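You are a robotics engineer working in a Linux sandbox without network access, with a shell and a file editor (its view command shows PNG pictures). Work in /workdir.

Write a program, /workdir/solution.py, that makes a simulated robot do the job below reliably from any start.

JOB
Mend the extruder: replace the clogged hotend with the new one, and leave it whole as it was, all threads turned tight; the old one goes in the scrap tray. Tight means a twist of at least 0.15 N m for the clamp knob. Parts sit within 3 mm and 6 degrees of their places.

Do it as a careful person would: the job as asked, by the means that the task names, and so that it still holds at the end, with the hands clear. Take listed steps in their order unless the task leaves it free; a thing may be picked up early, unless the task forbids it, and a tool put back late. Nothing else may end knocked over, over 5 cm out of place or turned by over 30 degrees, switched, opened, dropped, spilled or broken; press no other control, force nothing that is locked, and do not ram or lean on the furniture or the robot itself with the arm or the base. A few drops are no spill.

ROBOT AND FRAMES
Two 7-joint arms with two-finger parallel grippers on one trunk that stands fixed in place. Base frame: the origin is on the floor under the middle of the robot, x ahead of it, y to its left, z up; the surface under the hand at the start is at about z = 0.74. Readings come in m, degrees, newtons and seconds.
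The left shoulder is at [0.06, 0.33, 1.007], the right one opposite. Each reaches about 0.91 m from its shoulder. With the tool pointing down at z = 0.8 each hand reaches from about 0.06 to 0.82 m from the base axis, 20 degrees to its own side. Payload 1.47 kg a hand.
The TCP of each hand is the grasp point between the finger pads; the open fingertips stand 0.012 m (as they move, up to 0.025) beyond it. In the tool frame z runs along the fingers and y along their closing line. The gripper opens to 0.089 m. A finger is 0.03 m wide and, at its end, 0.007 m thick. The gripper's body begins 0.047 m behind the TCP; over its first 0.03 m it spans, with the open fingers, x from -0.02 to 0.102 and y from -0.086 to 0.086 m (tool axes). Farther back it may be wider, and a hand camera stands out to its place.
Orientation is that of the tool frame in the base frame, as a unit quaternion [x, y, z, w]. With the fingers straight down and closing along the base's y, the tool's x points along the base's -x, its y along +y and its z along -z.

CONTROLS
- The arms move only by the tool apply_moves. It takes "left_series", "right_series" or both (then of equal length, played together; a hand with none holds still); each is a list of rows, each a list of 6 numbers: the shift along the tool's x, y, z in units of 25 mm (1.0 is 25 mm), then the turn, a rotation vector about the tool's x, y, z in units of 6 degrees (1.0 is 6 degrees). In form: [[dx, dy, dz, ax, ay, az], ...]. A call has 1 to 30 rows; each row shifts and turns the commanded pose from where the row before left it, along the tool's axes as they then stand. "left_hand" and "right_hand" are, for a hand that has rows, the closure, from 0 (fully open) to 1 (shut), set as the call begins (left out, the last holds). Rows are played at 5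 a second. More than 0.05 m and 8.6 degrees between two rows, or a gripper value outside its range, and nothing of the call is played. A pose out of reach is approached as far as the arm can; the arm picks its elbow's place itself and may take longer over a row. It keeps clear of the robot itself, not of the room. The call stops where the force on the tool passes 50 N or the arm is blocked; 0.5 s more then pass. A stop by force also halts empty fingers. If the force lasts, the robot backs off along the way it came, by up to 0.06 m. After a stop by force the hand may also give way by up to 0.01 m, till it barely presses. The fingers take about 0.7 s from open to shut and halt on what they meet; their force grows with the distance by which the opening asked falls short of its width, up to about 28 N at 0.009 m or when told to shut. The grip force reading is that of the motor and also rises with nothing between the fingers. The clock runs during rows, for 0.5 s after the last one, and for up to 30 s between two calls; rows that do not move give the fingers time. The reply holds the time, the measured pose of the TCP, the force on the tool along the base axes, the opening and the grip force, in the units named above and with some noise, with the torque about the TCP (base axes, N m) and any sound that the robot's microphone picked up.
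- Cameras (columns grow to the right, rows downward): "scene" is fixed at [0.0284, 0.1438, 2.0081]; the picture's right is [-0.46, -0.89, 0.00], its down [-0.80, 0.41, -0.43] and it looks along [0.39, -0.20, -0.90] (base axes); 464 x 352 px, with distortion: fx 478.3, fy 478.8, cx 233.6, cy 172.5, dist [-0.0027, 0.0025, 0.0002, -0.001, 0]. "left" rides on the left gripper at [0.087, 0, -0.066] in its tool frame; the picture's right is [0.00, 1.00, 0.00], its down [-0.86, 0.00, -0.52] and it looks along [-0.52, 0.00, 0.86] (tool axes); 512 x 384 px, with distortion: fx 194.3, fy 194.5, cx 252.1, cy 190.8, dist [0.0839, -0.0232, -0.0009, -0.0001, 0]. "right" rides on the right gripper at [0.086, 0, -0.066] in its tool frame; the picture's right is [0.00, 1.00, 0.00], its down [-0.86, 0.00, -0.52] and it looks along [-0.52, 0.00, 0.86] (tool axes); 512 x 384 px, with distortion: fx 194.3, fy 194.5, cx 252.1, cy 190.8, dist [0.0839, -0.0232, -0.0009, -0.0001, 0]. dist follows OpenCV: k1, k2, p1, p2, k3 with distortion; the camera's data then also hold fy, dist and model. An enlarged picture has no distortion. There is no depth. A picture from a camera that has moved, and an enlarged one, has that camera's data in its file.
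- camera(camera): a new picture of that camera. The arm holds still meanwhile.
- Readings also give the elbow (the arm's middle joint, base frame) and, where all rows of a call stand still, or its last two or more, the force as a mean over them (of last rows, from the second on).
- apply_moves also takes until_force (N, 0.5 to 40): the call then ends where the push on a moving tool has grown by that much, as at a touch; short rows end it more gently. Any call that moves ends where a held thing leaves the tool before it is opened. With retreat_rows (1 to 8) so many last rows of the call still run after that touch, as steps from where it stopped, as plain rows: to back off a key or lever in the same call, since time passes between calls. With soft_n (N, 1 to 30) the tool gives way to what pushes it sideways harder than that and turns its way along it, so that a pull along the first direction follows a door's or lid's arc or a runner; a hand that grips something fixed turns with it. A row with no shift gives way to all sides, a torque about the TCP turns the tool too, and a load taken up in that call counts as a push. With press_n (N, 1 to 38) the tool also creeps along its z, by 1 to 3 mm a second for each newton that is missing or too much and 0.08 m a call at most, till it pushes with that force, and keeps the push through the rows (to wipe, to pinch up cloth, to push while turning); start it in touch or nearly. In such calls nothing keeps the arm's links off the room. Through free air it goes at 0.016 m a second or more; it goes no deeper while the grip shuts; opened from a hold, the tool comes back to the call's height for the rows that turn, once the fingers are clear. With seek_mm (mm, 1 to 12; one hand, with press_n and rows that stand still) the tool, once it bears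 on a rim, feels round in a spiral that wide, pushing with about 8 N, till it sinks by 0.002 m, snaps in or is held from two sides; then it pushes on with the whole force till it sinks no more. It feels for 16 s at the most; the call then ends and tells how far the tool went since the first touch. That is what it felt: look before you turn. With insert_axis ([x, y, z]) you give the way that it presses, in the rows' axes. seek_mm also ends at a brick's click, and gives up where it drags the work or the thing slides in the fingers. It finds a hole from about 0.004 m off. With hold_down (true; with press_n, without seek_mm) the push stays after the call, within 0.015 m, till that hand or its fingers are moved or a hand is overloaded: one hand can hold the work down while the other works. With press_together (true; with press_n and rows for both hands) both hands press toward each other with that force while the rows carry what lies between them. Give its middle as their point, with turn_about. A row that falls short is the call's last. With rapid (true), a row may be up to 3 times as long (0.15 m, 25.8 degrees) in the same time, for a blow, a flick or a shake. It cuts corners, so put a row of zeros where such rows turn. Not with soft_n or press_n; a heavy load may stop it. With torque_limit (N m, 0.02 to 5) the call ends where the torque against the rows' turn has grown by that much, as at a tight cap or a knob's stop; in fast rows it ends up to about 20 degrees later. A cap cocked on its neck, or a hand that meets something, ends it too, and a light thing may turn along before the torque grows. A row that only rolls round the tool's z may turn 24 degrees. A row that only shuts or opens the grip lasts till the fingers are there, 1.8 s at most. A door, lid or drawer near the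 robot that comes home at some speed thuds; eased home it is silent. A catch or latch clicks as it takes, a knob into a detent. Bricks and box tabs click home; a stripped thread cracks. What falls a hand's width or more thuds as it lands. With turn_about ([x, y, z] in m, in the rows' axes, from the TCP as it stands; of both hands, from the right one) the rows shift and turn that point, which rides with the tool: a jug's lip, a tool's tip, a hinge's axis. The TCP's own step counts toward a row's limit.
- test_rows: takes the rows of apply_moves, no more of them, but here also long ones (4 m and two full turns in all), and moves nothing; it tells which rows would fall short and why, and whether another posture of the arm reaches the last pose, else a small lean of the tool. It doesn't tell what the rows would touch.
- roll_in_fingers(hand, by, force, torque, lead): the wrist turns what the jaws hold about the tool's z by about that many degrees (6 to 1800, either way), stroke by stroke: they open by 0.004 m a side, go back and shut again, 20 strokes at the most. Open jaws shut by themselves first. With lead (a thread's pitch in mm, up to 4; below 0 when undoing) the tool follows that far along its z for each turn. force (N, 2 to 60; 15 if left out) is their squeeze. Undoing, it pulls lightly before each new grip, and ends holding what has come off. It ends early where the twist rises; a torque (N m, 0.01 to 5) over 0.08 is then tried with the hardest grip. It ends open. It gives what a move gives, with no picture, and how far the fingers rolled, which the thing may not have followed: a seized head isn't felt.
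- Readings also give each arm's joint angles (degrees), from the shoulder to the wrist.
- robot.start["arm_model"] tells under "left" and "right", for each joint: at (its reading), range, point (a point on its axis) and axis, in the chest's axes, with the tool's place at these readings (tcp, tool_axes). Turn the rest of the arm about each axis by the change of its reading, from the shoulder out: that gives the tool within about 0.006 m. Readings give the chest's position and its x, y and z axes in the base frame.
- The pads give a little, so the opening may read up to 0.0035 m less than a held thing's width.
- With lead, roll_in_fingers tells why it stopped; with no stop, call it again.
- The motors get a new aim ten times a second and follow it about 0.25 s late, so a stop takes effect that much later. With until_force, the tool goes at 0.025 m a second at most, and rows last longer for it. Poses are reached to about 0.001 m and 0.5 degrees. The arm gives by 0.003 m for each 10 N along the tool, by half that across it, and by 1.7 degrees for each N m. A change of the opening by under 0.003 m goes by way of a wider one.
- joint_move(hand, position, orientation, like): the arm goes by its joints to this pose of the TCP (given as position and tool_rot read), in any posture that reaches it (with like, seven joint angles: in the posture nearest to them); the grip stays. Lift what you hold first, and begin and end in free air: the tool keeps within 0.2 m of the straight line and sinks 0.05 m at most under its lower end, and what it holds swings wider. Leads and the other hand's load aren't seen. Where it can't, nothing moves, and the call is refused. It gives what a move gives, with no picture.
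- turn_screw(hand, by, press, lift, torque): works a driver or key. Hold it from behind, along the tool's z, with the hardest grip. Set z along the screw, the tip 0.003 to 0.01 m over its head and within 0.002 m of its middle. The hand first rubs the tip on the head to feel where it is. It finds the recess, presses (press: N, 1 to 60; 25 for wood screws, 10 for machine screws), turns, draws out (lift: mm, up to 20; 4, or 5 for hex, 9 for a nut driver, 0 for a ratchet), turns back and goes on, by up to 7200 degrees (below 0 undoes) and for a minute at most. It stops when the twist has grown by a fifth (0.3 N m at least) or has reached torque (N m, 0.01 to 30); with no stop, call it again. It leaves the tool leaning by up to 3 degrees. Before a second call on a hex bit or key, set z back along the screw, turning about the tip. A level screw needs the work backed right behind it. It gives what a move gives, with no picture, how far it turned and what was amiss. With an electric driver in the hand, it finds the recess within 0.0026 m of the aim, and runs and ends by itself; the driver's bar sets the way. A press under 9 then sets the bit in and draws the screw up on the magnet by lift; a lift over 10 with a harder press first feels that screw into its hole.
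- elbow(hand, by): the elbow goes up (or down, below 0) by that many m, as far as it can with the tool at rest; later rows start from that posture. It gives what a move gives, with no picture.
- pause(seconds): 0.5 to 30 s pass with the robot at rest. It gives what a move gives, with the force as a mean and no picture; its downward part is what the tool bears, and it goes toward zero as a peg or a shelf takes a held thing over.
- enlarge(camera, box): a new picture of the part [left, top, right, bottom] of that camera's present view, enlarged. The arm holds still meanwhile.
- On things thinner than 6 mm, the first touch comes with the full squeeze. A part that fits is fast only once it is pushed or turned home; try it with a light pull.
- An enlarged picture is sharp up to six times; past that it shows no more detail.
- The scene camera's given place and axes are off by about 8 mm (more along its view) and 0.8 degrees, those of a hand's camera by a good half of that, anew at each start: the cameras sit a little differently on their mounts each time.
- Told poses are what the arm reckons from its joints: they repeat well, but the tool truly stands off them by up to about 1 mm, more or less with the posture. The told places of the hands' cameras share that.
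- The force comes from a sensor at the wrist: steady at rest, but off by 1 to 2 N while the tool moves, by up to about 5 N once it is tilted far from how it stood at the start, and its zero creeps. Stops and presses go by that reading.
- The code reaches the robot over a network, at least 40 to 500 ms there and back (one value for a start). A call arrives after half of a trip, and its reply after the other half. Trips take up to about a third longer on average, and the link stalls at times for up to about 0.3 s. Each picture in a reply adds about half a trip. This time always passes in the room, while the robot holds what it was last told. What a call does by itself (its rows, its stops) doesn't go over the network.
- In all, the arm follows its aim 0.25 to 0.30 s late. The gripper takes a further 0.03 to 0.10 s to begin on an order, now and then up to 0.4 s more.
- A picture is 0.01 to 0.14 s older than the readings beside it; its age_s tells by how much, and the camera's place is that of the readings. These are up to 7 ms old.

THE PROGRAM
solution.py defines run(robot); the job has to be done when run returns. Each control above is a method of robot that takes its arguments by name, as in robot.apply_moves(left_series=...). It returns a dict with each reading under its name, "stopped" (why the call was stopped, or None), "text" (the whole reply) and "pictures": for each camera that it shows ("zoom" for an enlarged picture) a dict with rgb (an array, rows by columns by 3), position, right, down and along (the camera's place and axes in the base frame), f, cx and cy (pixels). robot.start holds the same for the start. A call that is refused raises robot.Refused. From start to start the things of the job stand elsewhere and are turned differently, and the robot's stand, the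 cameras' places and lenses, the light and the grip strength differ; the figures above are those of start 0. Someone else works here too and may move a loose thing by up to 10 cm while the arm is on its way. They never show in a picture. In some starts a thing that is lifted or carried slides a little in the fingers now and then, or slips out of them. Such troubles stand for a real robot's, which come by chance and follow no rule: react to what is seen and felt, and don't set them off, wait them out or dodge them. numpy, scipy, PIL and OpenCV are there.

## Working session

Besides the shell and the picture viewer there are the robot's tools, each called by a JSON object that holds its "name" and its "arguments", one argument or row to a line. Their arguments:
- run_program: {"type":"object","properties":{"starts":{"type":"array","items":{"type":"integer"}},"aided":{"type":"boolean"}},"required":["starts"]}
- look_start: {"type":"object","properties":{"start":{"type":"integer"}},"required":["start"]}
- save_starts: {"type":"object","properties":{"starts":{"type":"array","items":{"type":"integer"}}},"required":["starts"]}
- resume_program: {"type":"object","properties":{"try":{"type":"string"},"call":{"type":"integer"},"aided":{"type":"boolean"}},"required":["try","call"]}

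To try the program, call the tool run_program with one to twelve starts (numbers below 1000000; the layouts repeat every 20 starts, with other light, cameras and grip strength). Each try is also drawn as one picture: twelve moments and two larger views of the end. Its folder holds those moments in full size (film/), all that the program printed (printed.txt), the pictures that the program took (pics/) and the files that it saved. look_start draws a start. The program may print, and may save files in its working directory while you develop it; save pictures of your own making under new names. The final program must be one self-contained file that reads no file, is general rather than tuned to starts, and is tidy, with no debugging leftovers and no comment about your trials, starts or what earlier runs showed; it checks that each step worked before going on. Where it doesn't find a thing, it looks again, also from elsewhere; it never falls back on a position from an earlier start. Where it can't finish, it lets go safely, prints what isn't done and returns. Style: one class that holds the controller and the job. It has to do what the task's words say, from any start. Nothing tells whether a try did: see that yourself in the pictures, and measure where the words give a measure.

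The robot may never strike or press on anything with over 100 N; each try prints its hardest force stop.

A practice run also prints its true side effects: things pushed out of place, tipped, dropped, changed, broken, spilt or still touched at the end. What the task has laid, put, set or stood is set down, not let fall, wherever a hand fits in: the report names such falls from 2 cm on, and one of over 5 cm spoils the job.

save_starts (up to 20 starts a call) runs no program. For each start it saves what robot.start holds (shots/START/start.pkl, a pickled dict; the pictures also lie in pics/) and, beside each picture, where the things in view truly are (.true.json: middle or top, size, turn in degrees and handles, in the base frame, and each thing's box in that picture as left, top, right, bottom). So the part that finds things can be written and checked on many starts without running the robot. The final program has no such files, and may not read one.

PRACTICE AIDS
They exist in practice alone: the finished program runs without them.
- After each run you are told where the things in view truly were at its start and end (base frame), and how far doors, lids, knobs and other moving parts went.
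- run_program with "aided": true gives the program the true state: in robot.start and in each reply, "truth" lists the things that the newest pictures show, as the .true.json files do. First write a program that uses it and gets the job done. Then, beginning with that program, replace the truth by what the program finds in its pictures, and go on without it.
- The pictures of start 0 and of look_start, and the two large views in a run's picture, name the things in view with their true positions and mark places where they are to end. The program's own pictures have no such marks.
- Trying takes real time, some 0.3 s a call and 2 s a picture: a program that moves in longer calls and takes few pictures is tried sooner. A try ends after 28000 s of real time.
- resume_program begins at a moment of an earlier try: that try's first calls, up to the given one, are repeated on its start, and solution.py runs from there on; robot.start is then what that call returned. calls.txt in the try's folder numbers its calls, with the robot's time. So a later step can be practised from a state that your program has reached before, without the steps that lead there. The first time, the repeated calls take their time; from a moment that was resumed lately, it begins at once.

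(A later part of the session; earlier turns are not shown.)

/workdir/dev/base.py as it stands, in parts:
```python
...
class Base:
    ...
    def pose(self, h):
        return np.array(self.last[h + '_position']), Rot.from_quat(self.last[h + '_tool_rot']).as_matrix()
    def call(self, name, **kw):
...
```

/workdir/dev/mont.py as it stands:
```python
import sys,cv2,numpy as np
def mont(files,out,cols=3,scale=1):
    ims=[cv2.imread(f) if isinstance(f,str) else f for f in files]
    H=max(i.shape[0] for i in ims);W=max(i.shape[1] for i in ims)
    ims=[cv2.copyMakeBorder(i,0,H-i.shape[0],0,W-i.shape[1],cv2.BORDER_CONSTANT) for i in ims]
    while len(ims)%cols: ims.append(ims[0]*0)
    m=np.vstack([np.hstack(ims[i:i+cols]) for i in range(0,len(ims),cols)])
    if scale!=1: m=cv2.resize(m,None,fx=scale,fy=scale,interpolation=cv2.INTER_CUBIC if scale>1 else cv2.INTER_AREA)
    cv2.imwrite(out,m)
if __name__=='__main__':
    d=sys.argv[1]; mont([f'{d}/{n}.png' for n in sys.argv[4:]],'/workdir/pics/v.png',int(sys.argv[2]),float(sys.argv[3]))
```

View /workdir/pics/v.png

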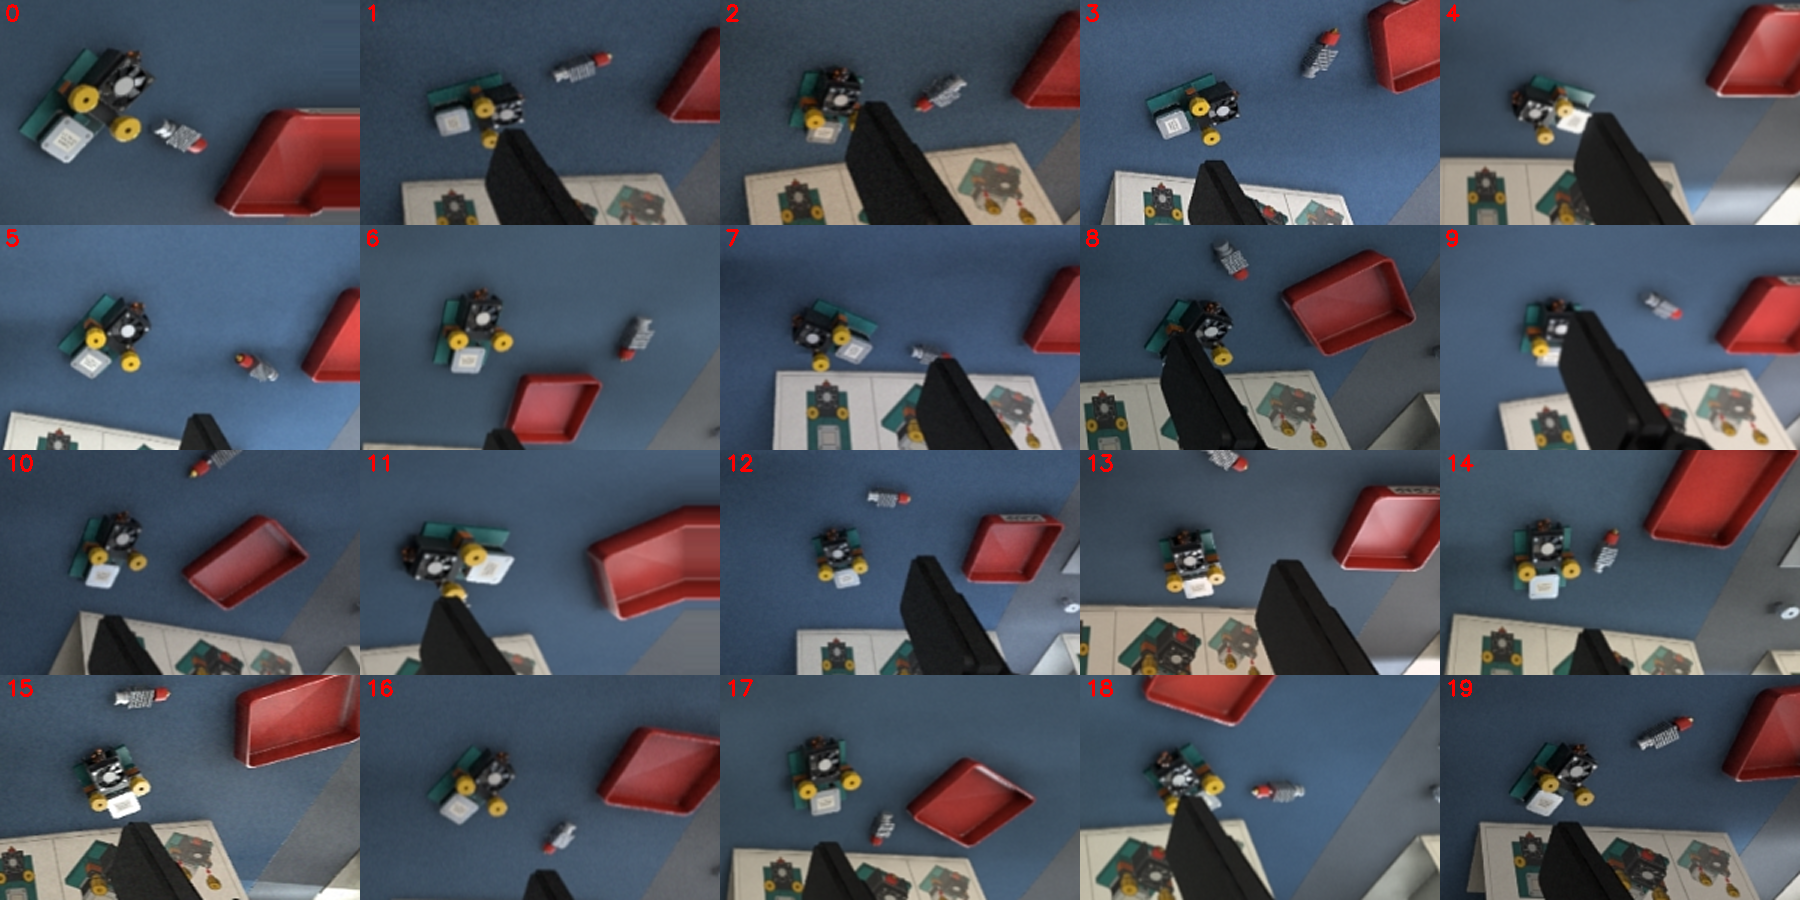

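```bash
cd /workdir; cat > dev/proto.py <<'EOF'
import numpy as np, cv2, pickle, json
from types import SimpleNamespace as NS
from scipy.spatial.transform import Rotation
MM=1e-3
COL=dict(mat=(70,92,120),teal=(50,118,116),orange=(195,105,48),yellow=(200,160,35),red=(175,50,48),black=(45,47,52),
         steel=(175,175,178),dull=(140,125,105),brown=(65,42,35),hole=(50,35,20),shade=(50,48,46),hand=(40,40,42))
NAMES=list(COL)
def box(x,y,z,colour,cap=None,cut=0):
    (a,b),(c,d)=sorted(x),sorted(y)
    o=[(a,c),(b,c),(b,d),(a,d)] if not cut else [(a+cut,c),(b-cut,c),(b,c+cut),(b,d-cut),(b-cut,d),(a+cut,d),(a,d-cut),(a,c+cut)]
    return (np.array(o,float),z,colour,cap or colour,False)
def disc(x,y,r,z,colour,cap=None):
    a=np.arange(20)*np.pi/10
    return (np.c_[x+r*1.008*np.cos(a),y+r*1.008*np.sin(a)],z,colour,cap or colour,True)
def shape(solids,frame=np.eye(4)):
    planes,colours,first,rows=[],[],[],[]
    for o,(lo,hi),colour,cap,smooth in solids:
        k,n=len(planes),len(o); first.append(k)
        nxt=np.roll(o,-1,0); t=nxt-o; t/=np.linalg.norm(t,axis=1)[:,None]
        planes+= [(u[1],-u[0],0,u[1]*p[0]-u[0]*p[1]) for u,p in zip(t,o)]+[(0,0,-1,-lo),(0,0,1,hi)]
        colours+=[NAMES.index(colour)]*n+[NAMES.index(cap)]*2
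        for i in range(n):
            for a,b,other,rnd in (((*o[i],lo),(*nxt[i],lo),n,0),((*o[i],hi),(*nxt[i],hi),n+1,0),((*o[i],lo),(*o[i],hi),(i-1)%n,smooth)):
                a,b=np.array(a),np.array(b); L=np.linalg.norm(b-a)
                if other==n and hi-lo<0.5: continue
                if other<n and L<1: continue
                m=max(1,round(L/1.5))
                for j in range(m): rows.append((*(a+(b-a)*(j+.5)/m),*((b-a)/L),k+i,k+other,rnd))
    planes,rows=np.array(planes,float),np.array(rows)
    R,p=frame[:3,:3],frame[:3,3]
    N=planes[:,:3]@R.T
    return NS(normal=N,offset=planes[:,3]*MM+N@p,colour=np.array(colours),first=np.array(first),point=rows[:,:3]*MM@R.T+p,tangent=rows[:,3:6]@R.T,faces=rows[:,6:8].astype(int),smooth=rows[:,8]>0,solids=solids)
def pose(p=(0,0,0),yaw=0,R=None):
    T=np.eye(4); T[:3,:3]=Rotation.from_euler('z',yaw,degrees=True).as_matrix() if R is None else R; T[:3,3]=p; return T
def apply(T,P): return P@T[:3,:3].T+T[:3,3]
inv=np.linalg.inv
def cast(items,origin,rays):
    depth=np.full(len(rays),np.inf); col=np.zeros(len(rays),int); who=np.full(len(rays),-1)
    for i,(s,T) in enumerate(items):
        o=apply(inv(T),origin); den=(rays@T[:3,:3])@s.normal.T
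        den[np.abs(den)<1e-9]=1e-9
        t=(s.offset-s.normal@o)/den
        tin=np.where(den<0,t,-np.inf)
        enter=np.maximum.reduceat(tin,s.first,1); leave=np.minimum.reduceat(np.where(den>0,t,np.inf),s.first,1)
        enter[(enter>leave)|(enter<0)]=np.inf
        d=enter.min(1); near=d<depth
        depth[near]=d[near]; who[near]=i
        col[near]=s.colour[(tin[near]==d[near,None]).argmax(1)]
    return depth,col,who
W=np.array([[.707,0,-.707],[-.408,.816,-.408],[.2,.2,.2]])
def tone(rgb): return (np.log(np.asarray(rgb,np.float32)+12)@W.T).astype(np.float32)
TONES=tone(list(COL.values()))
def view(pic,gain=1):
    told=pose(pic['position'],R=Rotation.from_matrix(np.c_[pic['right'],pic['down'],pic['along']]).as_matrix())
    return NS(told=told,f=pic['f'],c=np.array([pic['cx'],pic['cy']]),tone=tone(pic['rgb']*gain),rgb=pic['rgb'])
def edges(v,cam,items,i,reach):
    s,T=items[i]; eye=apply(inv(T),cam[:3,3])
    front=(s.normal@eye>s.offset)[s.faces]
    idx=np.flatnonzero(np.where(s.smooth,front[:,0]!=front[:,1],front.any(1)))
    M=inv(cam)@T; P=apply(M,s.point[idx]); t=s.tangent[idx]@M[:3,:3].T
    uv=P[:,:2]/P[:,2:]*v.f+v.c
    d=t[:,:2]-P[:,:2]/P[:,2:]*t[:,2:]; n=np.c_[d[:,1],-d[:,0]]/(np.linalg.norm(d,axis=1)[:,None]+1e-9)
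    H,Wd=v.tone.shape[:2]
    ok=(P[:,2]>0.02)&(uv>4).all(1)&(uv<(Wd-5,H-5)).all(1)
    idx,P,uv,n=idx[ok],P[ok],uv[ok],n[ok]
    if not len(idx): return None
    side=[]
    for sg in (1,-1):
        q=(uv+sg*n*np.maximum(1.0,0.25*MM*v.f/P[:,2:])-v.c)/v.f
        side.append(cast(items,cam[:3,3],np.c_[q,np.ones(len(q))]@cam[:3,:3].T))
    (d0,c0,w0),(d1,c1,w1)=side
    ok=(np.minimum(d0,d1)>P[:,2]-1.5*MM)&((w0==i)|(w1==i))&(c0!=c1)&(c0!=NAMES.index('hand'))&(c1!=NAMES.index('hand'))
    idx,P,uv,n,c0,c1=idx[ok],P[ok],uv[ok],n[ok],c0[ok],c1[ok]
    if not len(idx): return None
    step=TONES[c0]-TONES[c1]; size=np.linalg.norm(step,axis=1)
    r=max(2.5,reach*v.f/np.median(P[:,2])); blur=max(0.7,r/8)
    img=cv2.GaussianBlur(v.tone,(0,0),blur)
    ts=np.arange(-12,13)*r/10
    q=(uv[:,None]+ts[None,:,None]*n[:,None]).astype(np.float32)
    prof=np.einsum('ntc,nc->nt',cv2.remap(img,q[...,0],q[...,1],cv2.INTER_LINEAR,borderMode=cv2.BORDER_REPLICATE),step/size[:,None])
    g=(prof[:,2:]-prof[:,:-2])/(ts[2]-ts[0])*2.5*np.hypot(blur,1)
    peak=(g[:,1:-1]>=g[:,2:])&(g[:,1:-1]>=g[:,:-2])
    merit=np.where(peak,np.tanh(g[:,1:-1]/size[:,None]*1.5)*np.exp(-.5*(ts[2:-2]/r*1.3)**2),0)
    k=merit.argmax(1); a=np.arange(len(k))
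    g0,g1,g2=g[a,k],g[a,k+1],g[a,k+2]
    off=ts[2:-2][k]+np.clip(.5*(g0-g2)/np.minimum(g0-2*g1+g2,-1e-9),-.5,.5)*(ts[1]-ts[0])
    strength=np.where(merit[a,k]>0,np.clip((g1-0.04)/0.15,0,1)*np.clip(g1/size*3,0,1),0)
    G=np.c_[n,-(n*P[:,:2]).sum(1)/P[:,2]]
    return NS(idx=idx,P=P,uv=uv,n=n,off=off,miss=off*P[:,2]/v.f,G=G,strength=strength,px=P[:,2]/v.f,c0=c0,c1=c1)
def nudge(d): return pose(d[:3],R=Rotation.from_rotvec(d[3:]).as_matrix())
def draw(v,cam,items,z=2):
    im=cv2.resize(v.rgb[...,::-1].copy(),None,fx=z,fy=z,interpolation=cv2.INTER_CUBIC)
    for i in range(len(items)):
        e=edges(v,cam,items,i,0.8*MM)
        if e is None: continue
        for uv,m,s in zip(e.uv,e.miss,e.strength):
            cv2.circle(im,tuple(np.round((uv+.5)*z-.5).astype(int)),1,(0,255,0) if abs(m)<0.25*MM and s>.3 else (0,0,255),-1)
    return im
EOF
cat > dev/model.py <<'EOF'
from proto import *
BOTH=(-1,1)
BODY=[box((-39,64),(-40,40),(0,8),'teal'),box((9,18),(-8,8),(8,30),'teal'),
      box((18,60),(-21,21),(8,14),'steel',cut=3.5),box((18,60),(-21,21),(14,30),'black',cut=3.5),box((18,60),(-21,21),(30,36),'steel',cut=3.5)]
for s in BOTH:
    BODY+=[box((-6,6),(10*s,40*s),(8,19),'teal'),disc(0,29*s,2,(19,42.5),'steel')]
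CLAMP=[box((-6,6),(-9,9),(27,31),'orange')]
for s in BOTH: CLAMP+=[box((-6,6),(9*s,40*s),(19,31),'orange'),disc(0,29*s,2.75,(31,31.02),'hole')]
SHROUD=[box((-6,7),(-40,40),(31,36),'black'),box((-50,-6),(-23,23),(31,34),'black'),box((-48,-8),(-20,20),(34,44),'black'),disc(-28,0,7.5,(44,44.1),'steel')]
for s in BOTH: SHROUD+=[box((-50,-7),(20.5*s,23*s),(8,31),'black'),disc(-12,16*s,2,(44,44.2),'steel'),disc(-44,16*s,2,(44,44.2),'steel')]
KNOB=[disc(0,0,5.5,(36,45),'yellow'),disc(0,0,11.3,(45,58),'yellow'),disc(0,0,2.5,(58,58.02),'hole')]
def hotend(metal,sock):
    return [disc(0,0,8,(3,6.5),metal),disc(0,0,6,(-3,3),metal),disc(0,0,8,(-7,-3),metal),disc(0,0,5,(-37,-7),'shade'),disc(0,0,1.7,(-42,-37),'steel'),disc(0,0,8,(-55,-41),sock)]+[box((-11,11),(-11,11),(-10-3.35*i,-8.7-3.35*i),metal,'shade') for i in range(9)]
AX=pose((0,0,19*MM),R=np.array([[0,0,1],[1,0,0],[0,1,0.]]))
S=dict(body=shape(BODY),clamp=shape(CLAMP),shroud=shape(SHROUD),knob=shape(KNOB),old=shape(hotend('dull','brown'),AX),new=shape(hotend('steel','red'),AX))
EOF
cat > dev/calib.py <<'EOF'
from model import *
import time
from mont import mont
def load(run,n): return view(pickle.load(open(f'/workdir/runs/{run}/{n}.pkl','rb'))['pic'])
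def bundle(sets,poses,C,reaches,dims=False,free6=()):
    """sets: [(view,[(shapename,posekey)])]"""
    keys=list(poses); col={k:6+6*i for i,k in enumerate(keys)}; n=6+6*len(keys); dcol={}
    if dims:
        for name,s in S.items():
            m=[]
            for j,sol in enumerate(s.solids):
                k=len(sol[0])
                m+=([n]*k+[n+1,n+2]) if sol[4] else list(range(n,n+k+2)); n=m[-1]+1
            dcol[name]=np.array(m)
    for reach in reaches:
        A=np.zeros((n,n)); b=np.zeros(n); allm=[]
        for v,its in sets:
            cam=v.told@C; items=[(S[s],poses[k]) for s,k in its]
            for i,(s,k) in enumerate(its):
                e=edges(v,cam,items,i,reach)
                if e is None: continue
                J=np.zeros((len(e.P),n)); J[:,:3]=-e.G; J[:,3:6]=-np.cross(e.P,e.G)
                M=inv(cam)@poses[k]; g=e.G@M[:3,:3]; sh=S[s]
                J[:,col[k]:col[k]+6]=np.c_[g,np.cross(sh.point[e.idx],g)]
                if dims:
                    f=sh.faces[e.idx]; nA,nB=sh.normal[f[:,0]],sh.normal[f[:,1]]
                    X=np.linalg.inv(np.stack([nA,nB,sh.tangent[e.idx]],1))
                    for q in (0,1): np.add.at(J,(np.arange(len(J)),dcol[s][f[:,q]]),(g*X[:,:,q]).sum(1))
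                w=e.strength/(1+(e.miss/(reach/3))**2)/(0.3*MM)**2
                A+=J.T@(J*w[:,None]); b+=J.T@(w*e.miss); allm+=list(e.miss[e.strength>.3])
        pr=np.full(n,1/(0.3*MM)**2); pr[:6]=[1/(5*MM)**2]*3+[1/.01**2]*3
        for k in keys: pr[col[k]:col[k]+6]=[1e2,1e2,1e14,1e12,1e12,1] if k not in free6 else [1e2]*3+[1]*3
        d=np.linalg.solve(A+np.diag(pr),b)
        if not dims:
            C=C@nudge(d[:6])
            for k in keys: poses[k]=poses[k]@nudge(d[col[k]:col[k]+6])
        print(reach,np.median(np.abs(allm))/MM,np.round(C[:3,3]/MM,2),np.round(np.degrees(Rotation.from_matrix(C[:3,:3]).as_rotvec()),2))
    if dims:
        sd=np.sqrt(np.diag(np.linalg.inv(A+np.diag(pr))))
        print('cam',np.round(d[:3]/MM,2))
        for name in dims:
            for j,sol in enumerate(S[name].solids):
                k=len(sol[0]); f=S[name].first[j]; cs=dcol[name][f:f+k+2]
                t=lambda c,v,sg=1: f'{v+sg*d[c]/MM:.2f}' if sd[c]<0.1*MM else f'({v:.1f})'
                if sol[4]:
                    c=sol[0].mean(0); txt=f'disc {c.round(1)} r '+t(cs[0],np.linalg.norm(sol[0][0]-c)/1.008)
                else:
                    q=k//4; lo,hi=sol[0].min(0),sol[0].max(0)
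                    txt=f'box x {t(cs[3*q],lo[0],-1)} {t(cs[q],hi[0])} y {t(cs[0],lo[1],-1)} {t(cs[2*q],hi[1])}'
                    if k==8: txt+=' cut+ '+' '.join(t(cs[i],0) for i in (1,3,5,7))
                print(name,sol[2],txt,'z',t(cs[-2],sol[1][0],-1),t(cs[-1],sol[1][1]))
    return C
if __name__=='__main__':
    r='005_start6'
    poses=dict(body=pose((0.4587,-0.1262,0.74),2.5))
    sets=[(load(r,f'after_old{i}'),[('body','body')]) for i in range(6)]
    t=time.time()
    C=bundle(sets,poses,np.eye(4),np.array([8,8,6,6,4,4,3,2,2,1.5,1,1,1])*MM); print(time.time()-t)
    print(poses)
    pickle.dump((C,poses),open('/workdir/dev/c.pkl','wb'))
    bundle(sets,poses,C,[1*MM],dims=['body'])
    mont([draw(v,v.told@C,[(S[s],poses[k]) for s,k in its],1.5) for v,its in sets[:4]],'/workdir/pics/v.png',2)
EOF
cd dev; python3 calib.py
```

```text
0.008 1.5472951613648054 [ 2.82  0.85 -1.63] [ 0.8 -1.5  2.5]
0.008 0.48117251175003195 [ 7.4   0.14 -1.25] [ 0.55 -3.1   5.13]
0.006 0.39192928930043314 [10.59  0.12 -1.02] [ 0.44 -4.18  6.98]
0.006 0.3876788475853278 [12.57  0.31 -0.85] [ 0.42 -4.85  8.09]
0.004 0.368941045966527 [14.65  0.51 -0.7 ] [ 0.4  -5.56  9.26]
0.004 0.3514599982179007 [16.05  0.71 -0.57] [ 0.39 -6.04 10.06]
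0.003 0.3390069502578426 [17.61  0.94 -0.45] [ 0.39 -6.57 10.91]
0.002 0.32916772959738344 [19.02  1.21 -0.36] [ 0.4  -7.06 11.62]
0.002 0.3320420225508078 [19.97  1.38 -0.27] [ 0.4  -7.39 12.14]
0.0015 0.304452840889979 [20.84  1.4  -0.21] [ 0.37 -7.69 12.57]
0.001 0.24157171149493242 [21.55  1.27 -0.11] [ 0.27 -7.93 12.94]
0.001 0.22202162961751168 [22.04  1.26 -0.05] [ 0.24 -8.1  13.23]
0.001 0.22396759947735012 [22.39  1.25 -0.  ] [ 0.21 -8.22 13.43]
0.36255860328674316
{'body': array([[ 9.74679904e-01,  2.23604752e-01,  2.09533784e-07,
         4.59506044e-01],
       [-2.23604752e-01,  9.74679904e-01,  9.43384532e-09,
        -1.27023367e-01],
       [-2.02118916e-07, -5.60477294e-08,  1.00000000e+00,
         7.40000000e-01],
       [ 0.00000000e+00,  0.00000000e+00,  0.00000000e+00,
         1.00000000e+00]])}
0.001 0.21321411307792715 [22.39  1.25 -0.  ] [ 0.21 -8.22 13.43]
cam [-1.33  0.04  0.23]
body teal box x -39.03 64.07 y -39.91 40.00 z (0.0) (8.0)
body teal box x (9.0) (18.0) y (-8.0) (8.0) z (8.0) (30.0)
body steel box x (18.0) (60.0) y -21.04 20.87 cut+ (0.0) (0.0) (0.0) (0.0) z (8.0) (14.0)
body black box x (18.0) (60.0) y (-21.0) (21.0) cut+ (0.0) (0.0) (0.0) (0.0) z (14.0) (30.0)
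body steel box x (18.0) (60.0) y -21.01 20.75 cut+ (0.0) (0.0) (0.0) (0.0) z (30.0) (36.0)
body teal box x (-6.0) (6.0) y -40.01 (-10.0) z (8.0) (19.0)
body steel disc [ -0. -29.] r 2.20 z (19.0) (42.5)
body teal box x (-6.0) (6.0) y (10.0) (40.0) z (8.0) (19.0)
body steel disc [-0. 29.] r 2.30 z (19.0) (42.5)
```

View /workdir/pics/v.png

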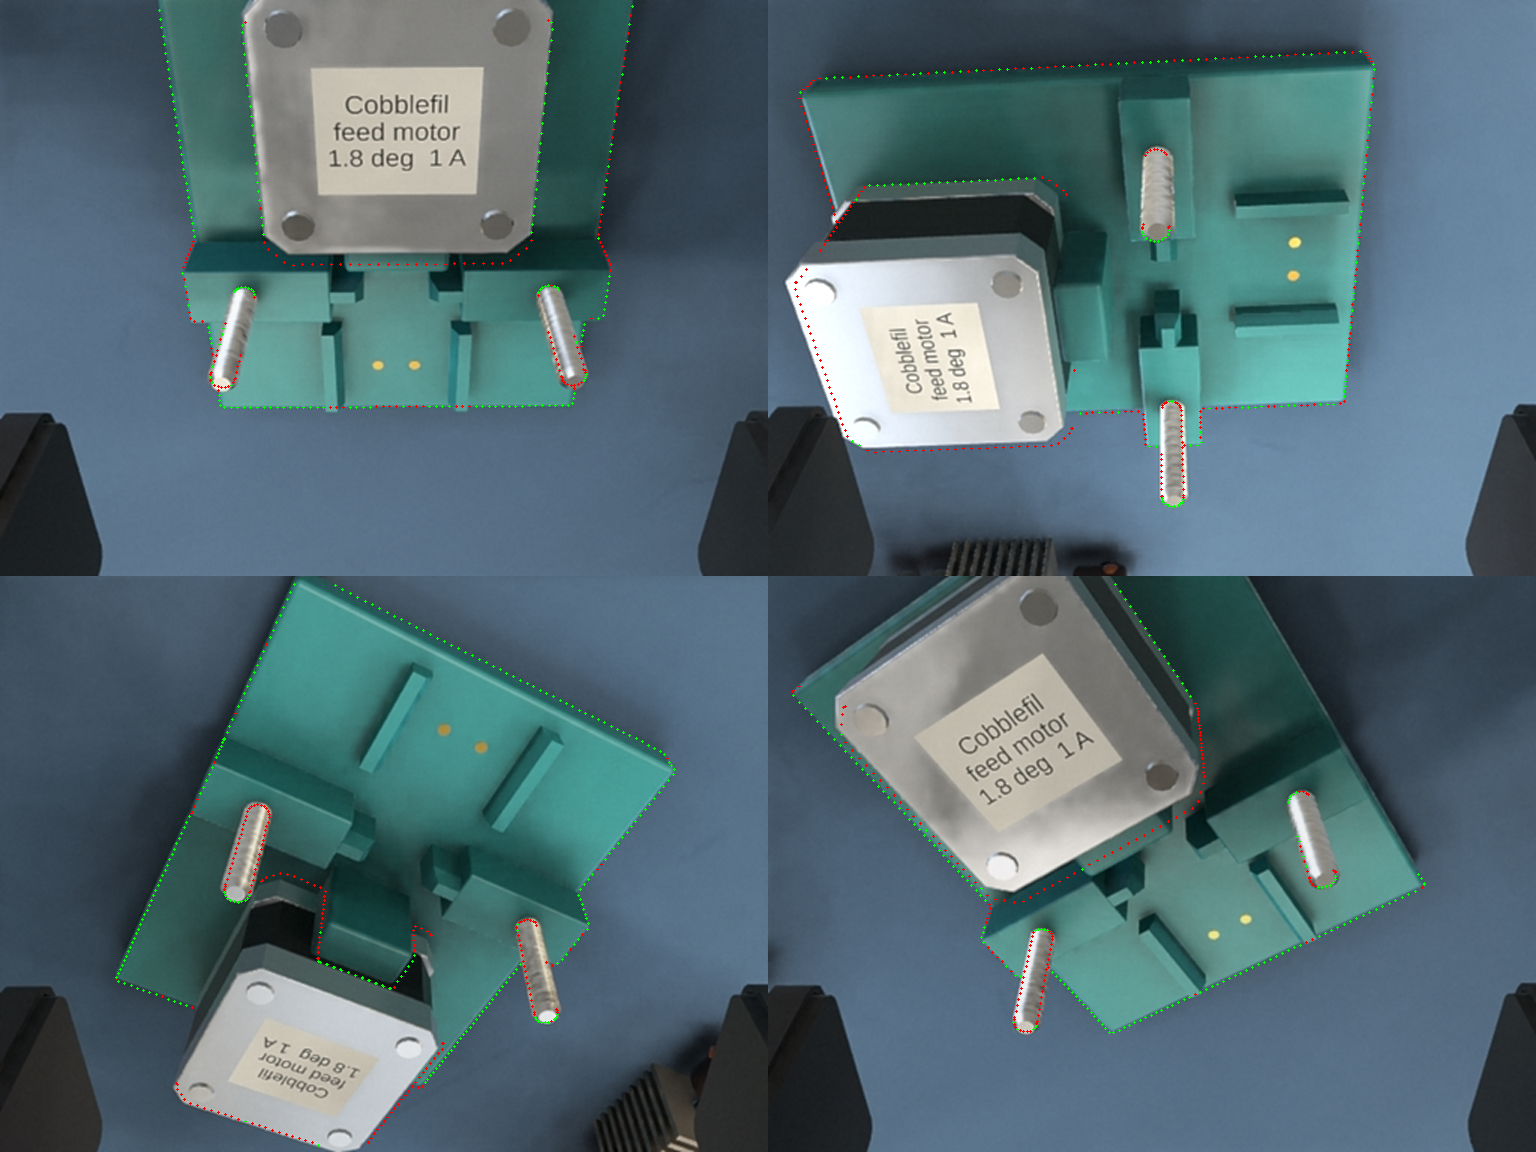

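```bash
cd /workdir/dev; python3 - <<'EOF'
s=open('calib.py').read()
s=s.replace("        d=np.linalg.solve(A+np.diag(pr),b)","        b[:6]-=pr[:6]*np.r_[C[:3,3],Rotation.from_matrix(C[:3,:3]).as_rotvec()]\n        d=np.linalg.solve(A+np.diag(pr),b)")
s=s[:s.index("if __name__")]
s=s.replace("        print(reach,","        if reach==reaches[-1]: print(reach,").replace("np.full(n,1/(0.3*MM)**2)","np.full(n,1/(0.6*MM)**2)").replace("sd[c]<0.1*MM","sd[c]<0.25*MM")
s+='''
def dataset():
    r='005_start6'
    B=pose((0.4587,-0.1262,0.74),2.5)
    poses=dict(body=B,body1=B.copy(),body2=B.copy(),body3=B.copy(),old=B.copy(),clamp=B.copy(),clamp3=B.copy(),shroud=B.copy(),pshroud=pose((0.4475,-0.249,0.732),3),pclamp=pose((0.529,-0.27,0.721),2),pold=pose((0.5255,-0.019,0.732),2))
    sets=[(load(r,f'after_old{i}'),[('body','body')]) for i in range(6)]
    sets+=[(load(r,n),[('body','body1'),('old','old')]) for n in ['after_clamp0','after_clamp1','after_clamp2','old_pre']]
    sets+=[(load(r,n),[('body','body2'),('old','old'),('clamp','clamp')]) for n in ['after_shroud0','after_shroud1','after_shroud2','clamp_pre']]
    sets+=[(load(r,n),[('body','body3'),('old','old'),('clamp','clamp3'),('shroud','shroud')]) for n in ['nok0','nok1','shroud_pre']]
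    for n in ('shroud','clamp','old'): sets+=[(load(r,f'{n}{i}'),[(n,'p'+n)]) for i in range(4)]
    B=pose((0.4565,-0.1253,0.74),-3)
    poses.update(body0=B,k0=B@pose((0,.029,0)),k1=B@pose((0,-.029,0)),sh0=B.copy(),cl0=B.copy())
    sets+=[(load('004_start6',f'full{i}'),[('body','body0'),('clamp','cl0'),('shroud','sh0'),('knob','k0'),('knob','k1')]) for i in range(7)]
    return sets,poses
if __name__=='__main__':
    sets,poses=dataset()
    C=bundle(sets,poses,np.eye(4),np.array([6,6,4,4,3,2,2,1.5,1.2,1.1,1])*MM)
    for k,T in poses.items(): print(k,np.round(T[:3,3]*1000,2),round(np.degrees(np.arctan2(T[1,0],T[0,0])),2))
    pickle.dump((C,poses),open('/workdir/dev/c.pkl','wb'))
    bundle(sets,poses,C,[1.2*MM],dims=['body','clamp','shroud','knob','old'])
    import sys
    mont([draw(v,v.told@C,[(S[s],poses[k]) for s,k in its],1.5) for v,its in [sets[int(i)] for i in sys.argv[1:]]],'/workdir/pics/v.png',2)
'''
open('calib.py','w').write(s)
m=open('model.py').read()
m=m.replace("(18,60)","(20,62)").replace("29*s,2,(19","29*s,2.5,(19").replace("box((9,18)","box((9,20)").replace("29*s,2.75","29*s,3.2")
open('model.py','w').write(m)
EOF
python3 calib.py 7 18 26 30
```

```text
0.001 0.21103846365390538 [-0.59 -1.98 -2.08] [-0.06 -0.39  0.19]
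body [ 459.04 -126.98  740.  ] 2.48
body1 [ 458.96 -127.05  740.  ] 2.51
body2 [ 458.98 -127.36  740.  ] 2.61
body3 [ 459.3  -127.28  740.  ] 2.53
old [ 459.91 -126.86  740.  ] 2.97
clamp [ 458.85 -127.13  740.  ] 2.16
clamp3 [ 459.46 -127.01  740.  ] 2.1
shroud [ 458.52 -127.09  740.  ] 2.2
pshroud [ 447.69 -249.31  732.  ] 2.64
pclamp [ 529.6  -270.32  721.  ] 2.03
pold [526.38 -19.45 732.  ] 2.36
body0 [ 457.38 -125.57  740.  ] -2.61
k0 [458.68 -96.42 740.  ] 0.26
k1 [ 456.08 -154.72  740.  ] 1.74
sh0 [ 456.87 -125.58  740.  ] -2.68
cl0 [ 457.42 -125.62  740.  ] -2.62
0.0012 0.22284487120158047 [-0.59 -1.98 -2.08] [-0.06 -0.39  0.19]
cam [0.01 0.43 0.78]
body teal box x -38.92 63.60 y -39.79 39.94 z 0.67 7.83
body teal box x 8.65 19.58 y -8.13 8.20 z (8.0) 29.54
body steel box x 19.83 (62.0) y -21.19 21.12 cut+ -0.22 0.10 0.05 0.16 z 8.64 (14.0)
body black box x 19.90 (62.0) y (-21.0) (21.0) cut+ -0.15 (0.0) (0.0) -0.03 z (14.0) (30.0)
body steel box x 19.98 61.97 y -21.08 20.94 cut+ -0.03 -0.06 -0.06 0.12 z 28.42 35.19
body teal box x -5.96 5.77 y -39.87 (-10.0) z (8.0) 18.99
body steel disc [ -0. -29.] r 2.54 z 19.34 42.09
body teal box x -5.94 5.89 y (10.0) 39.84 z (8.0) 18.99
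body steel disc [-0. 29.] r 2.51 z 19.22 42.10
clamp orange box x -6.20 6.35 y (-9.0) (9.0) z 27.48 31.12
clamp orange box x -6.05 6.14 y -39.79 -9.31 z 19.33 30.96
clamp hole disc [  0. -29.] r 3.14 z (31.0) 30.93
clamp orange box x -6.00 6.09 y 9.27 39.82 z 19.21 30.97
clamp hole disc [ 0. 29.] r 3.17 z (31.0) 30.87
shroud black box x -6.27 7.22 y -39.86 39.80 z 31.33 35.99
shroud black box x -49.65 (-6.0) y -22.97 23.02 z (31.0) 34.03
shroud black box x -47.96 -8.30 y -19.99 19.90 z (34.0) 43.80
shroud steel disc [-28.  -0.] r 8.49 z (44.0) 43.55
shroud black box x -49.71 -6.73 y -22.66 -19.83 z 7.29 (31.0)
shroud steel disc [-12. -16.] r 2.28 z (44.0) 44.50
shroud steel disc [-44. -16.] r 2.23 z (44.0) 44.42
shroud black box x -49.56 -7.12 y 19.48 22.80 z 8.03 (31.0)
shroud steel disc [-12.  16.] r 2.27 z (44.0) 44.51
shroud steel disc [-44.  16.] r 2.23 z (44.0) 44.46
knob yellow disc [-0.  0.] r (5.5) z (36.0) (45.0)
knob yellow disc [-0. -0.] r 11.48 z 45.78 57.54
knob hole disc [-0.  0.] r 2.34 z (58.0) 57.92
old dull disc [-0. -0.] r 8.01 z 2.57 5.83
old dull disc [-0. -0.] r 5.99 z (-3.0) (3.0)
old dull disc [-0. -0.] r 7.94 z -7.44 -3.63
old shade disc [-0.  0.] r (5.0) z (-37.0) (-7.0)
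old steel disc [-0.  0.] r 1.84 z (-42.0) -36.60
old brown disc [-0. -0.] r 7.97 z -54.94 -41.52
old dull box x -11.07 10.96 y -10.96 11.13 z -10.56 -8.97
old dull box x -11.05 10.90 y (-11.0) 11.06 z -13.77 -12.21
old dull box x -11.01 10.91 y (-11.0) 11.05 z -16.99 -15.42
old dull box x -11.01 10.84 y (-11.0) 11.05 z -20.19 -18.65
old dull box x -11.00 10.83 y (-11.0) 11.05 z -23.39 -21.86
old dull box x -10.97 10.82 y (-11.0) 11.05 z -26.61 -25.06
old dull box x -10.97 10.81 y (-11.0) 11.06 z -29.82 -28.27
old dull box x -10.95 10.78 y (-11.0) 11.07 z -33.02 -31.49
old dull box x -10.96 10.81 y (-11.0) 11.03 z -36.26 -34.74
```

View /workdir/pics/v.png

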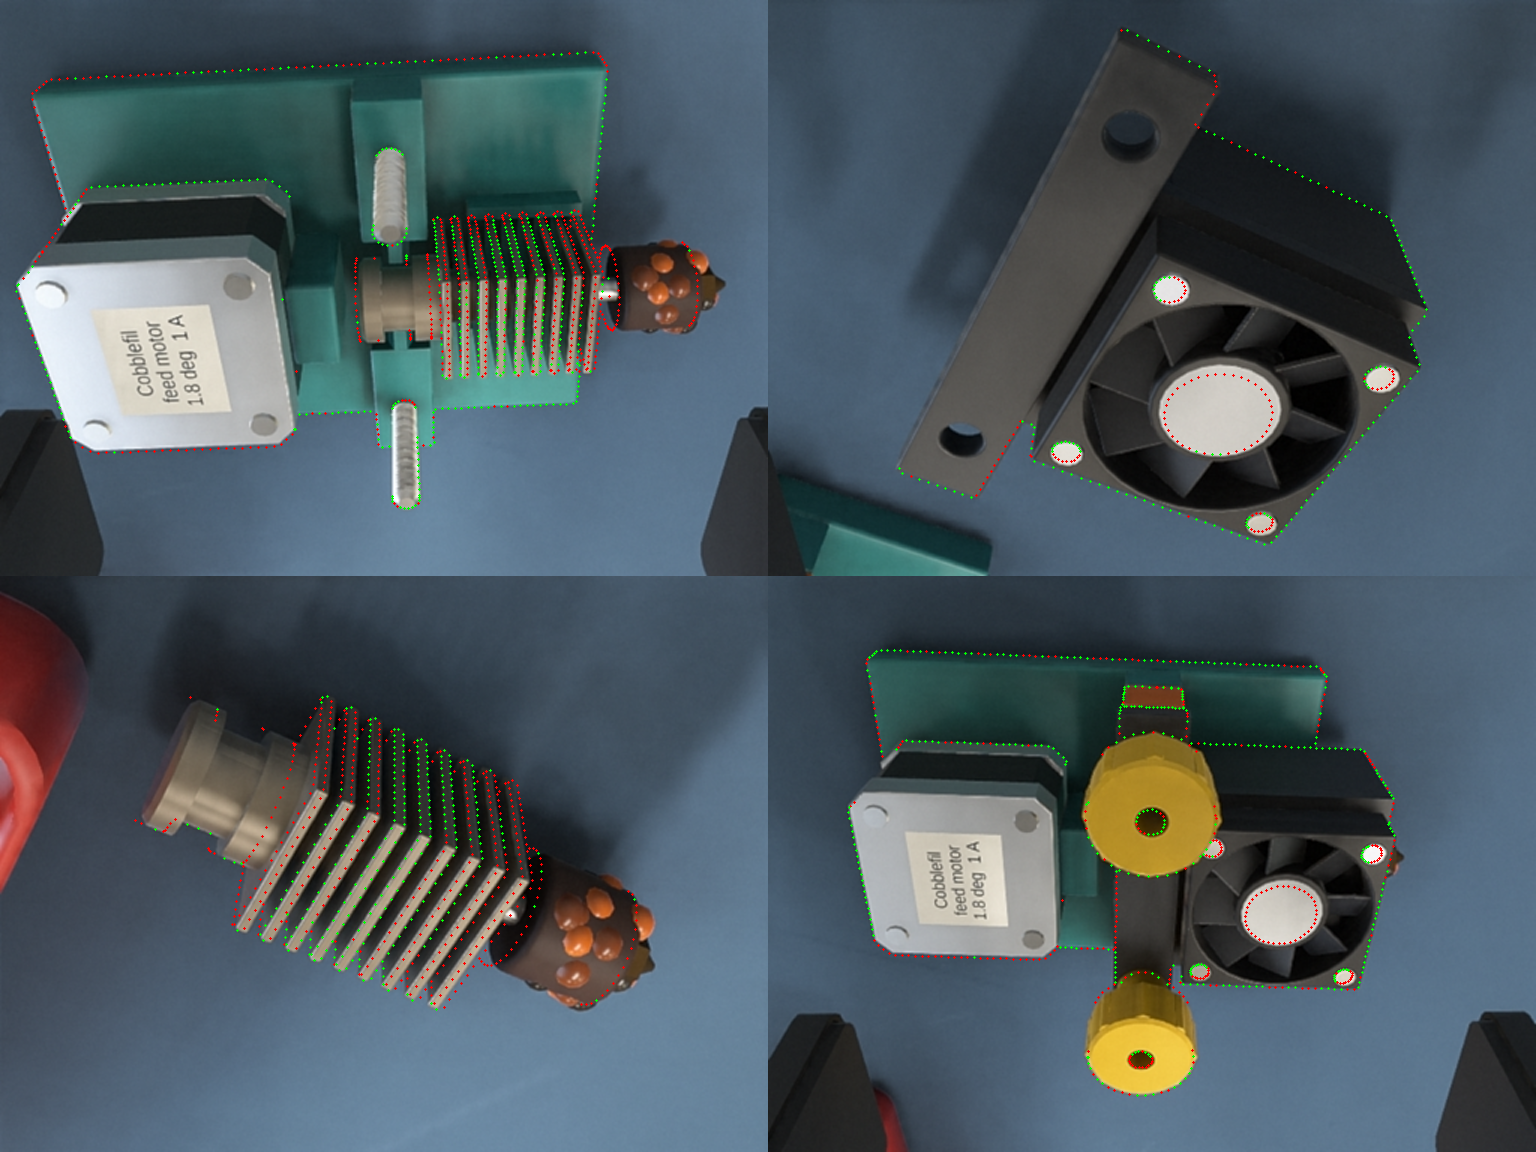

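```bash
cd /workdir/dev; sed -i 's|q=(uv+sg\*n\*np.maximum(1.0,0.25\*MM\*v.f/P\[:,2:\])-v.c)/v.f|q=(uv+sg*n*0.03*MM*v.f/P[:,2:]-v.c)/v.f|' proto.py; cat > model.py <<'EOF'
from proto import *
BOTH=(-1,1)
BODY=[box((-39,63.8),(-40,40),(0.3,8),'teal'),box((8.5,20),(-8,8),(8,29.5),'teal'),
      box((20,62),(-21,21),(8,12),'steel',cut=3.5),box((20.1,61.9),(-20.9,20.9),(12,29),'black',cut=3.5),box((20,62),(-21,21),(29,35),'steel',cut=3.5)]
for s in BOTH:
    BODY+=[box((-6,6),(9*s,40*s),(8,19),'teal'),disc(0,29*s,2.5,(19,42.2),'steel')]
CLAMP=[box((-6,6),(-9.2,9.2),(27.6,31),'orange')]
for s in BOTH: CLAMP+=[box((-6,6),(9.2*s,39.9*s),(19.2,31),'orange'),disc(0,29*s,3.15,(31,31.02),'hole')]
SHROUD=[box((-6.5,7),(-39.9,39.9),(31.2,36),'black'),box((-50,-6),(-23,23),(31,34),'black'),box((-48,-8),(-20,20),(34,44),'black'),disc(-28,0,8.7,(44,44.1),'steel')]
for s in BOTH: SHROUD+=[box((-50,-7),(20*s,23*s),(8,31),'black'),disc(-12,16*s,2.25,(44,44.5),'steel'),disc(-44,16*s,2.25,(44,44.5),'steel')]
KNOB=[disc(0,0,5.5,(36,45.8),'yellow'),disc(0,0,11.4,(45.8,57.7),'yellow'),disc(0,0,2.35,(57.7,57.72),'hole')]
def hotend(metal,sock):
    return [disc(0,0,8,(3,6.5),metal),disc(0,0,6,(-3,3),metal),disc(0,0,8,(-7,-3),metal),disc(0,0,5,(-36,-7),'shade'),disc(0,0,1.8,(-42,-36),'steel'),disc(0,0,8,(-55,-41.5),sock)]+[box((-11,11),(-11,11),(-9.85-3.2*i,-8.3-3.2*i),metal,'shade') for i in range(9)]
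AX=pose((0,0,19*MM),R=np.array([[0,0,1],[1,0,0],[0,1,0.]]))
S=dict(body=shape(BODY),clamp=shape(CLAMP),shroud=shape(SHROUD),knob=shape(KNOB),old=shape(hotend('dull','brown'),AX),new=shape(hotend('steel','red'),AX))
EOF
python3 calib.py 2 16 26 33 | grep -v "old dull box x.*z -[123][0-9]\.[0-9][0-9] -[12]"
```

```text
0.001 0.14022798514562093 [-0.78 -1.58 -1.54] [ 0.08 -0.32  0.15]
body [ 459.09 -126.97  740.  ] 2.49
body1 [ 458.97 -127.03  740.  ] 2.58
body2 [ 459.   -127.38  740.  ] 2.72
body3 [ 459.25 -127.25  740.  ] 2.63
old [ 459.19 -126.9   740.  ] 2.94
clamp [ 458.9  -127.07  740.  ] 2.24
clamp3 [ 459.23 -126.99  740.  ] 2.2
shroud [ 458.6  -127.09  740.  ] 2.23
pshroud [ 447.77 -249.29  732.  ] 2.68
pclamp [ 529.62 -270.32  721.  ] 2.1
pold [525.52 -19.47 732.  ] 2.33
body0 [ 457.42 -125.58  740.  ] -2.6
k0 [458.64 -96.47 740.  ] 1.59
k1 [ 456.1  -154.65  740.  ] 4.25
sh0 [ 456.99 -125.59  740.  ] -2.58
cl0 [ 457.48 -125.59  740.  ] -2.61
0.0012 0.14330601428134196 [-0.78 -1.58 -1.54] [ 0.08 -0.32  0.15]
cam [0.07 0.07 0.36]
body teal box x -38.88 63.58 y -39.77 39.93 z 0.64 7.90
body teal box x 7.92 19.72 y -8.12 8.20 z (8.0) 28.86
body steel box x 19.87 62.11 y -21.18 21.08 cut+ -0.19 0.06 -0.06 0.16 z 8.60 (12.0)
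body black box x 20.11 61.91 y -21.01 20.67 cut+ -0.93 -0.56 -0.44 -0.47 z 14.06 (29.0)
body steel box x 19.95 61.98 y -21.05 20.95 cut+ -0.06 -0.01 -0.02 0.12 z 28.35 35.03
body teal box x -5.99 5.89 y -39.80 -8.97 z (8.0) 18.89
body steel disc [ -0. -29.] r 2.57 z 19.36 41.97
body teal box x -5.95 6.01 y 8.62 39.77 z (8.0) 19.18
body steel disc [-0. 29.] r 2.53 z 19.24 42.00
clamp orange box x -6.18 6.34 y (-9.2) (9.2) z 27.61 31.18
clamp orange box x -6.01 6.11 y -39.77 -9.39 z 19.26 31.05
clamp hole disc [ -0. -29.] r 3.16 z (31.0) 30.95
clamp orange box x -5.96 6.07 y 9.51 39.82 z 19.14 31.01
clamp hole disc [-0. 29.] r 3.17 z (31.0) 30.90
shroud black box x -6.31 7.18 y -39.78 39.76 z 31.28 36.04
shroud black box x -49.65 (-6.0) y -22.96 22.98 z (31.0) 33.99
shroud black box x -47.94 -8.32 y -19.93 19.87 z (34.0) 43.81
shroud steel disc [-28.   0.] r 8.54 z (44.0) 43.76
shroud black box x -49.60 -6.80 y -22.85 -19.56 z 7.74 (31.0)
shroud steel disc [-12. -16.] r 2.18 z 44.10 44.83
shroud steel disc [-44. -16.] r 2.17 z 44.10 44.79
shroud black box x -49.55 -7.06 y 19.29 22.74 z 7.94 (31.0)
shroud steel disc [-12.  16.] r 2.22 z 44.20 44.70
shroud steel disc [-44.  16.] r 2.19 z 44.17 44.70
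knob yellow disc [-0.  0.] r 5.46 z (36.0) (45.8)
knob yellow disc [-0. -0.] r 11.55 z 46.27 57.40
knob hole disc [0. 0.] r 2.32 z (57.7) 57.85
old dull disc [-0. -0.] r 7.93 z 2.63 6.41
old dull disc [-0. -0.] r 6.05 z (-3.0) (3.0)
old dull disc [-0. -0.] r 8.06 z -7.04 -3.23
old shade disc [-0.  0.] r 4.78 z (-36.0) (-7.0)
old steel disc [-0. -0.] r 1.90 z (-42.0) -35.76
old brown disc [-0. -0.] r 7.92 z -54.91 -41.53
old dull box x -11.04 10.97 y -11.07 11.10 z -9.85 -8.28
old dull box x -10.96 10.85 y (-11.0) 11.02 z -32.21 -30.68
old dull box x -10.93 10.85 y -10.83 11.02 z -35.40 -33.86
```

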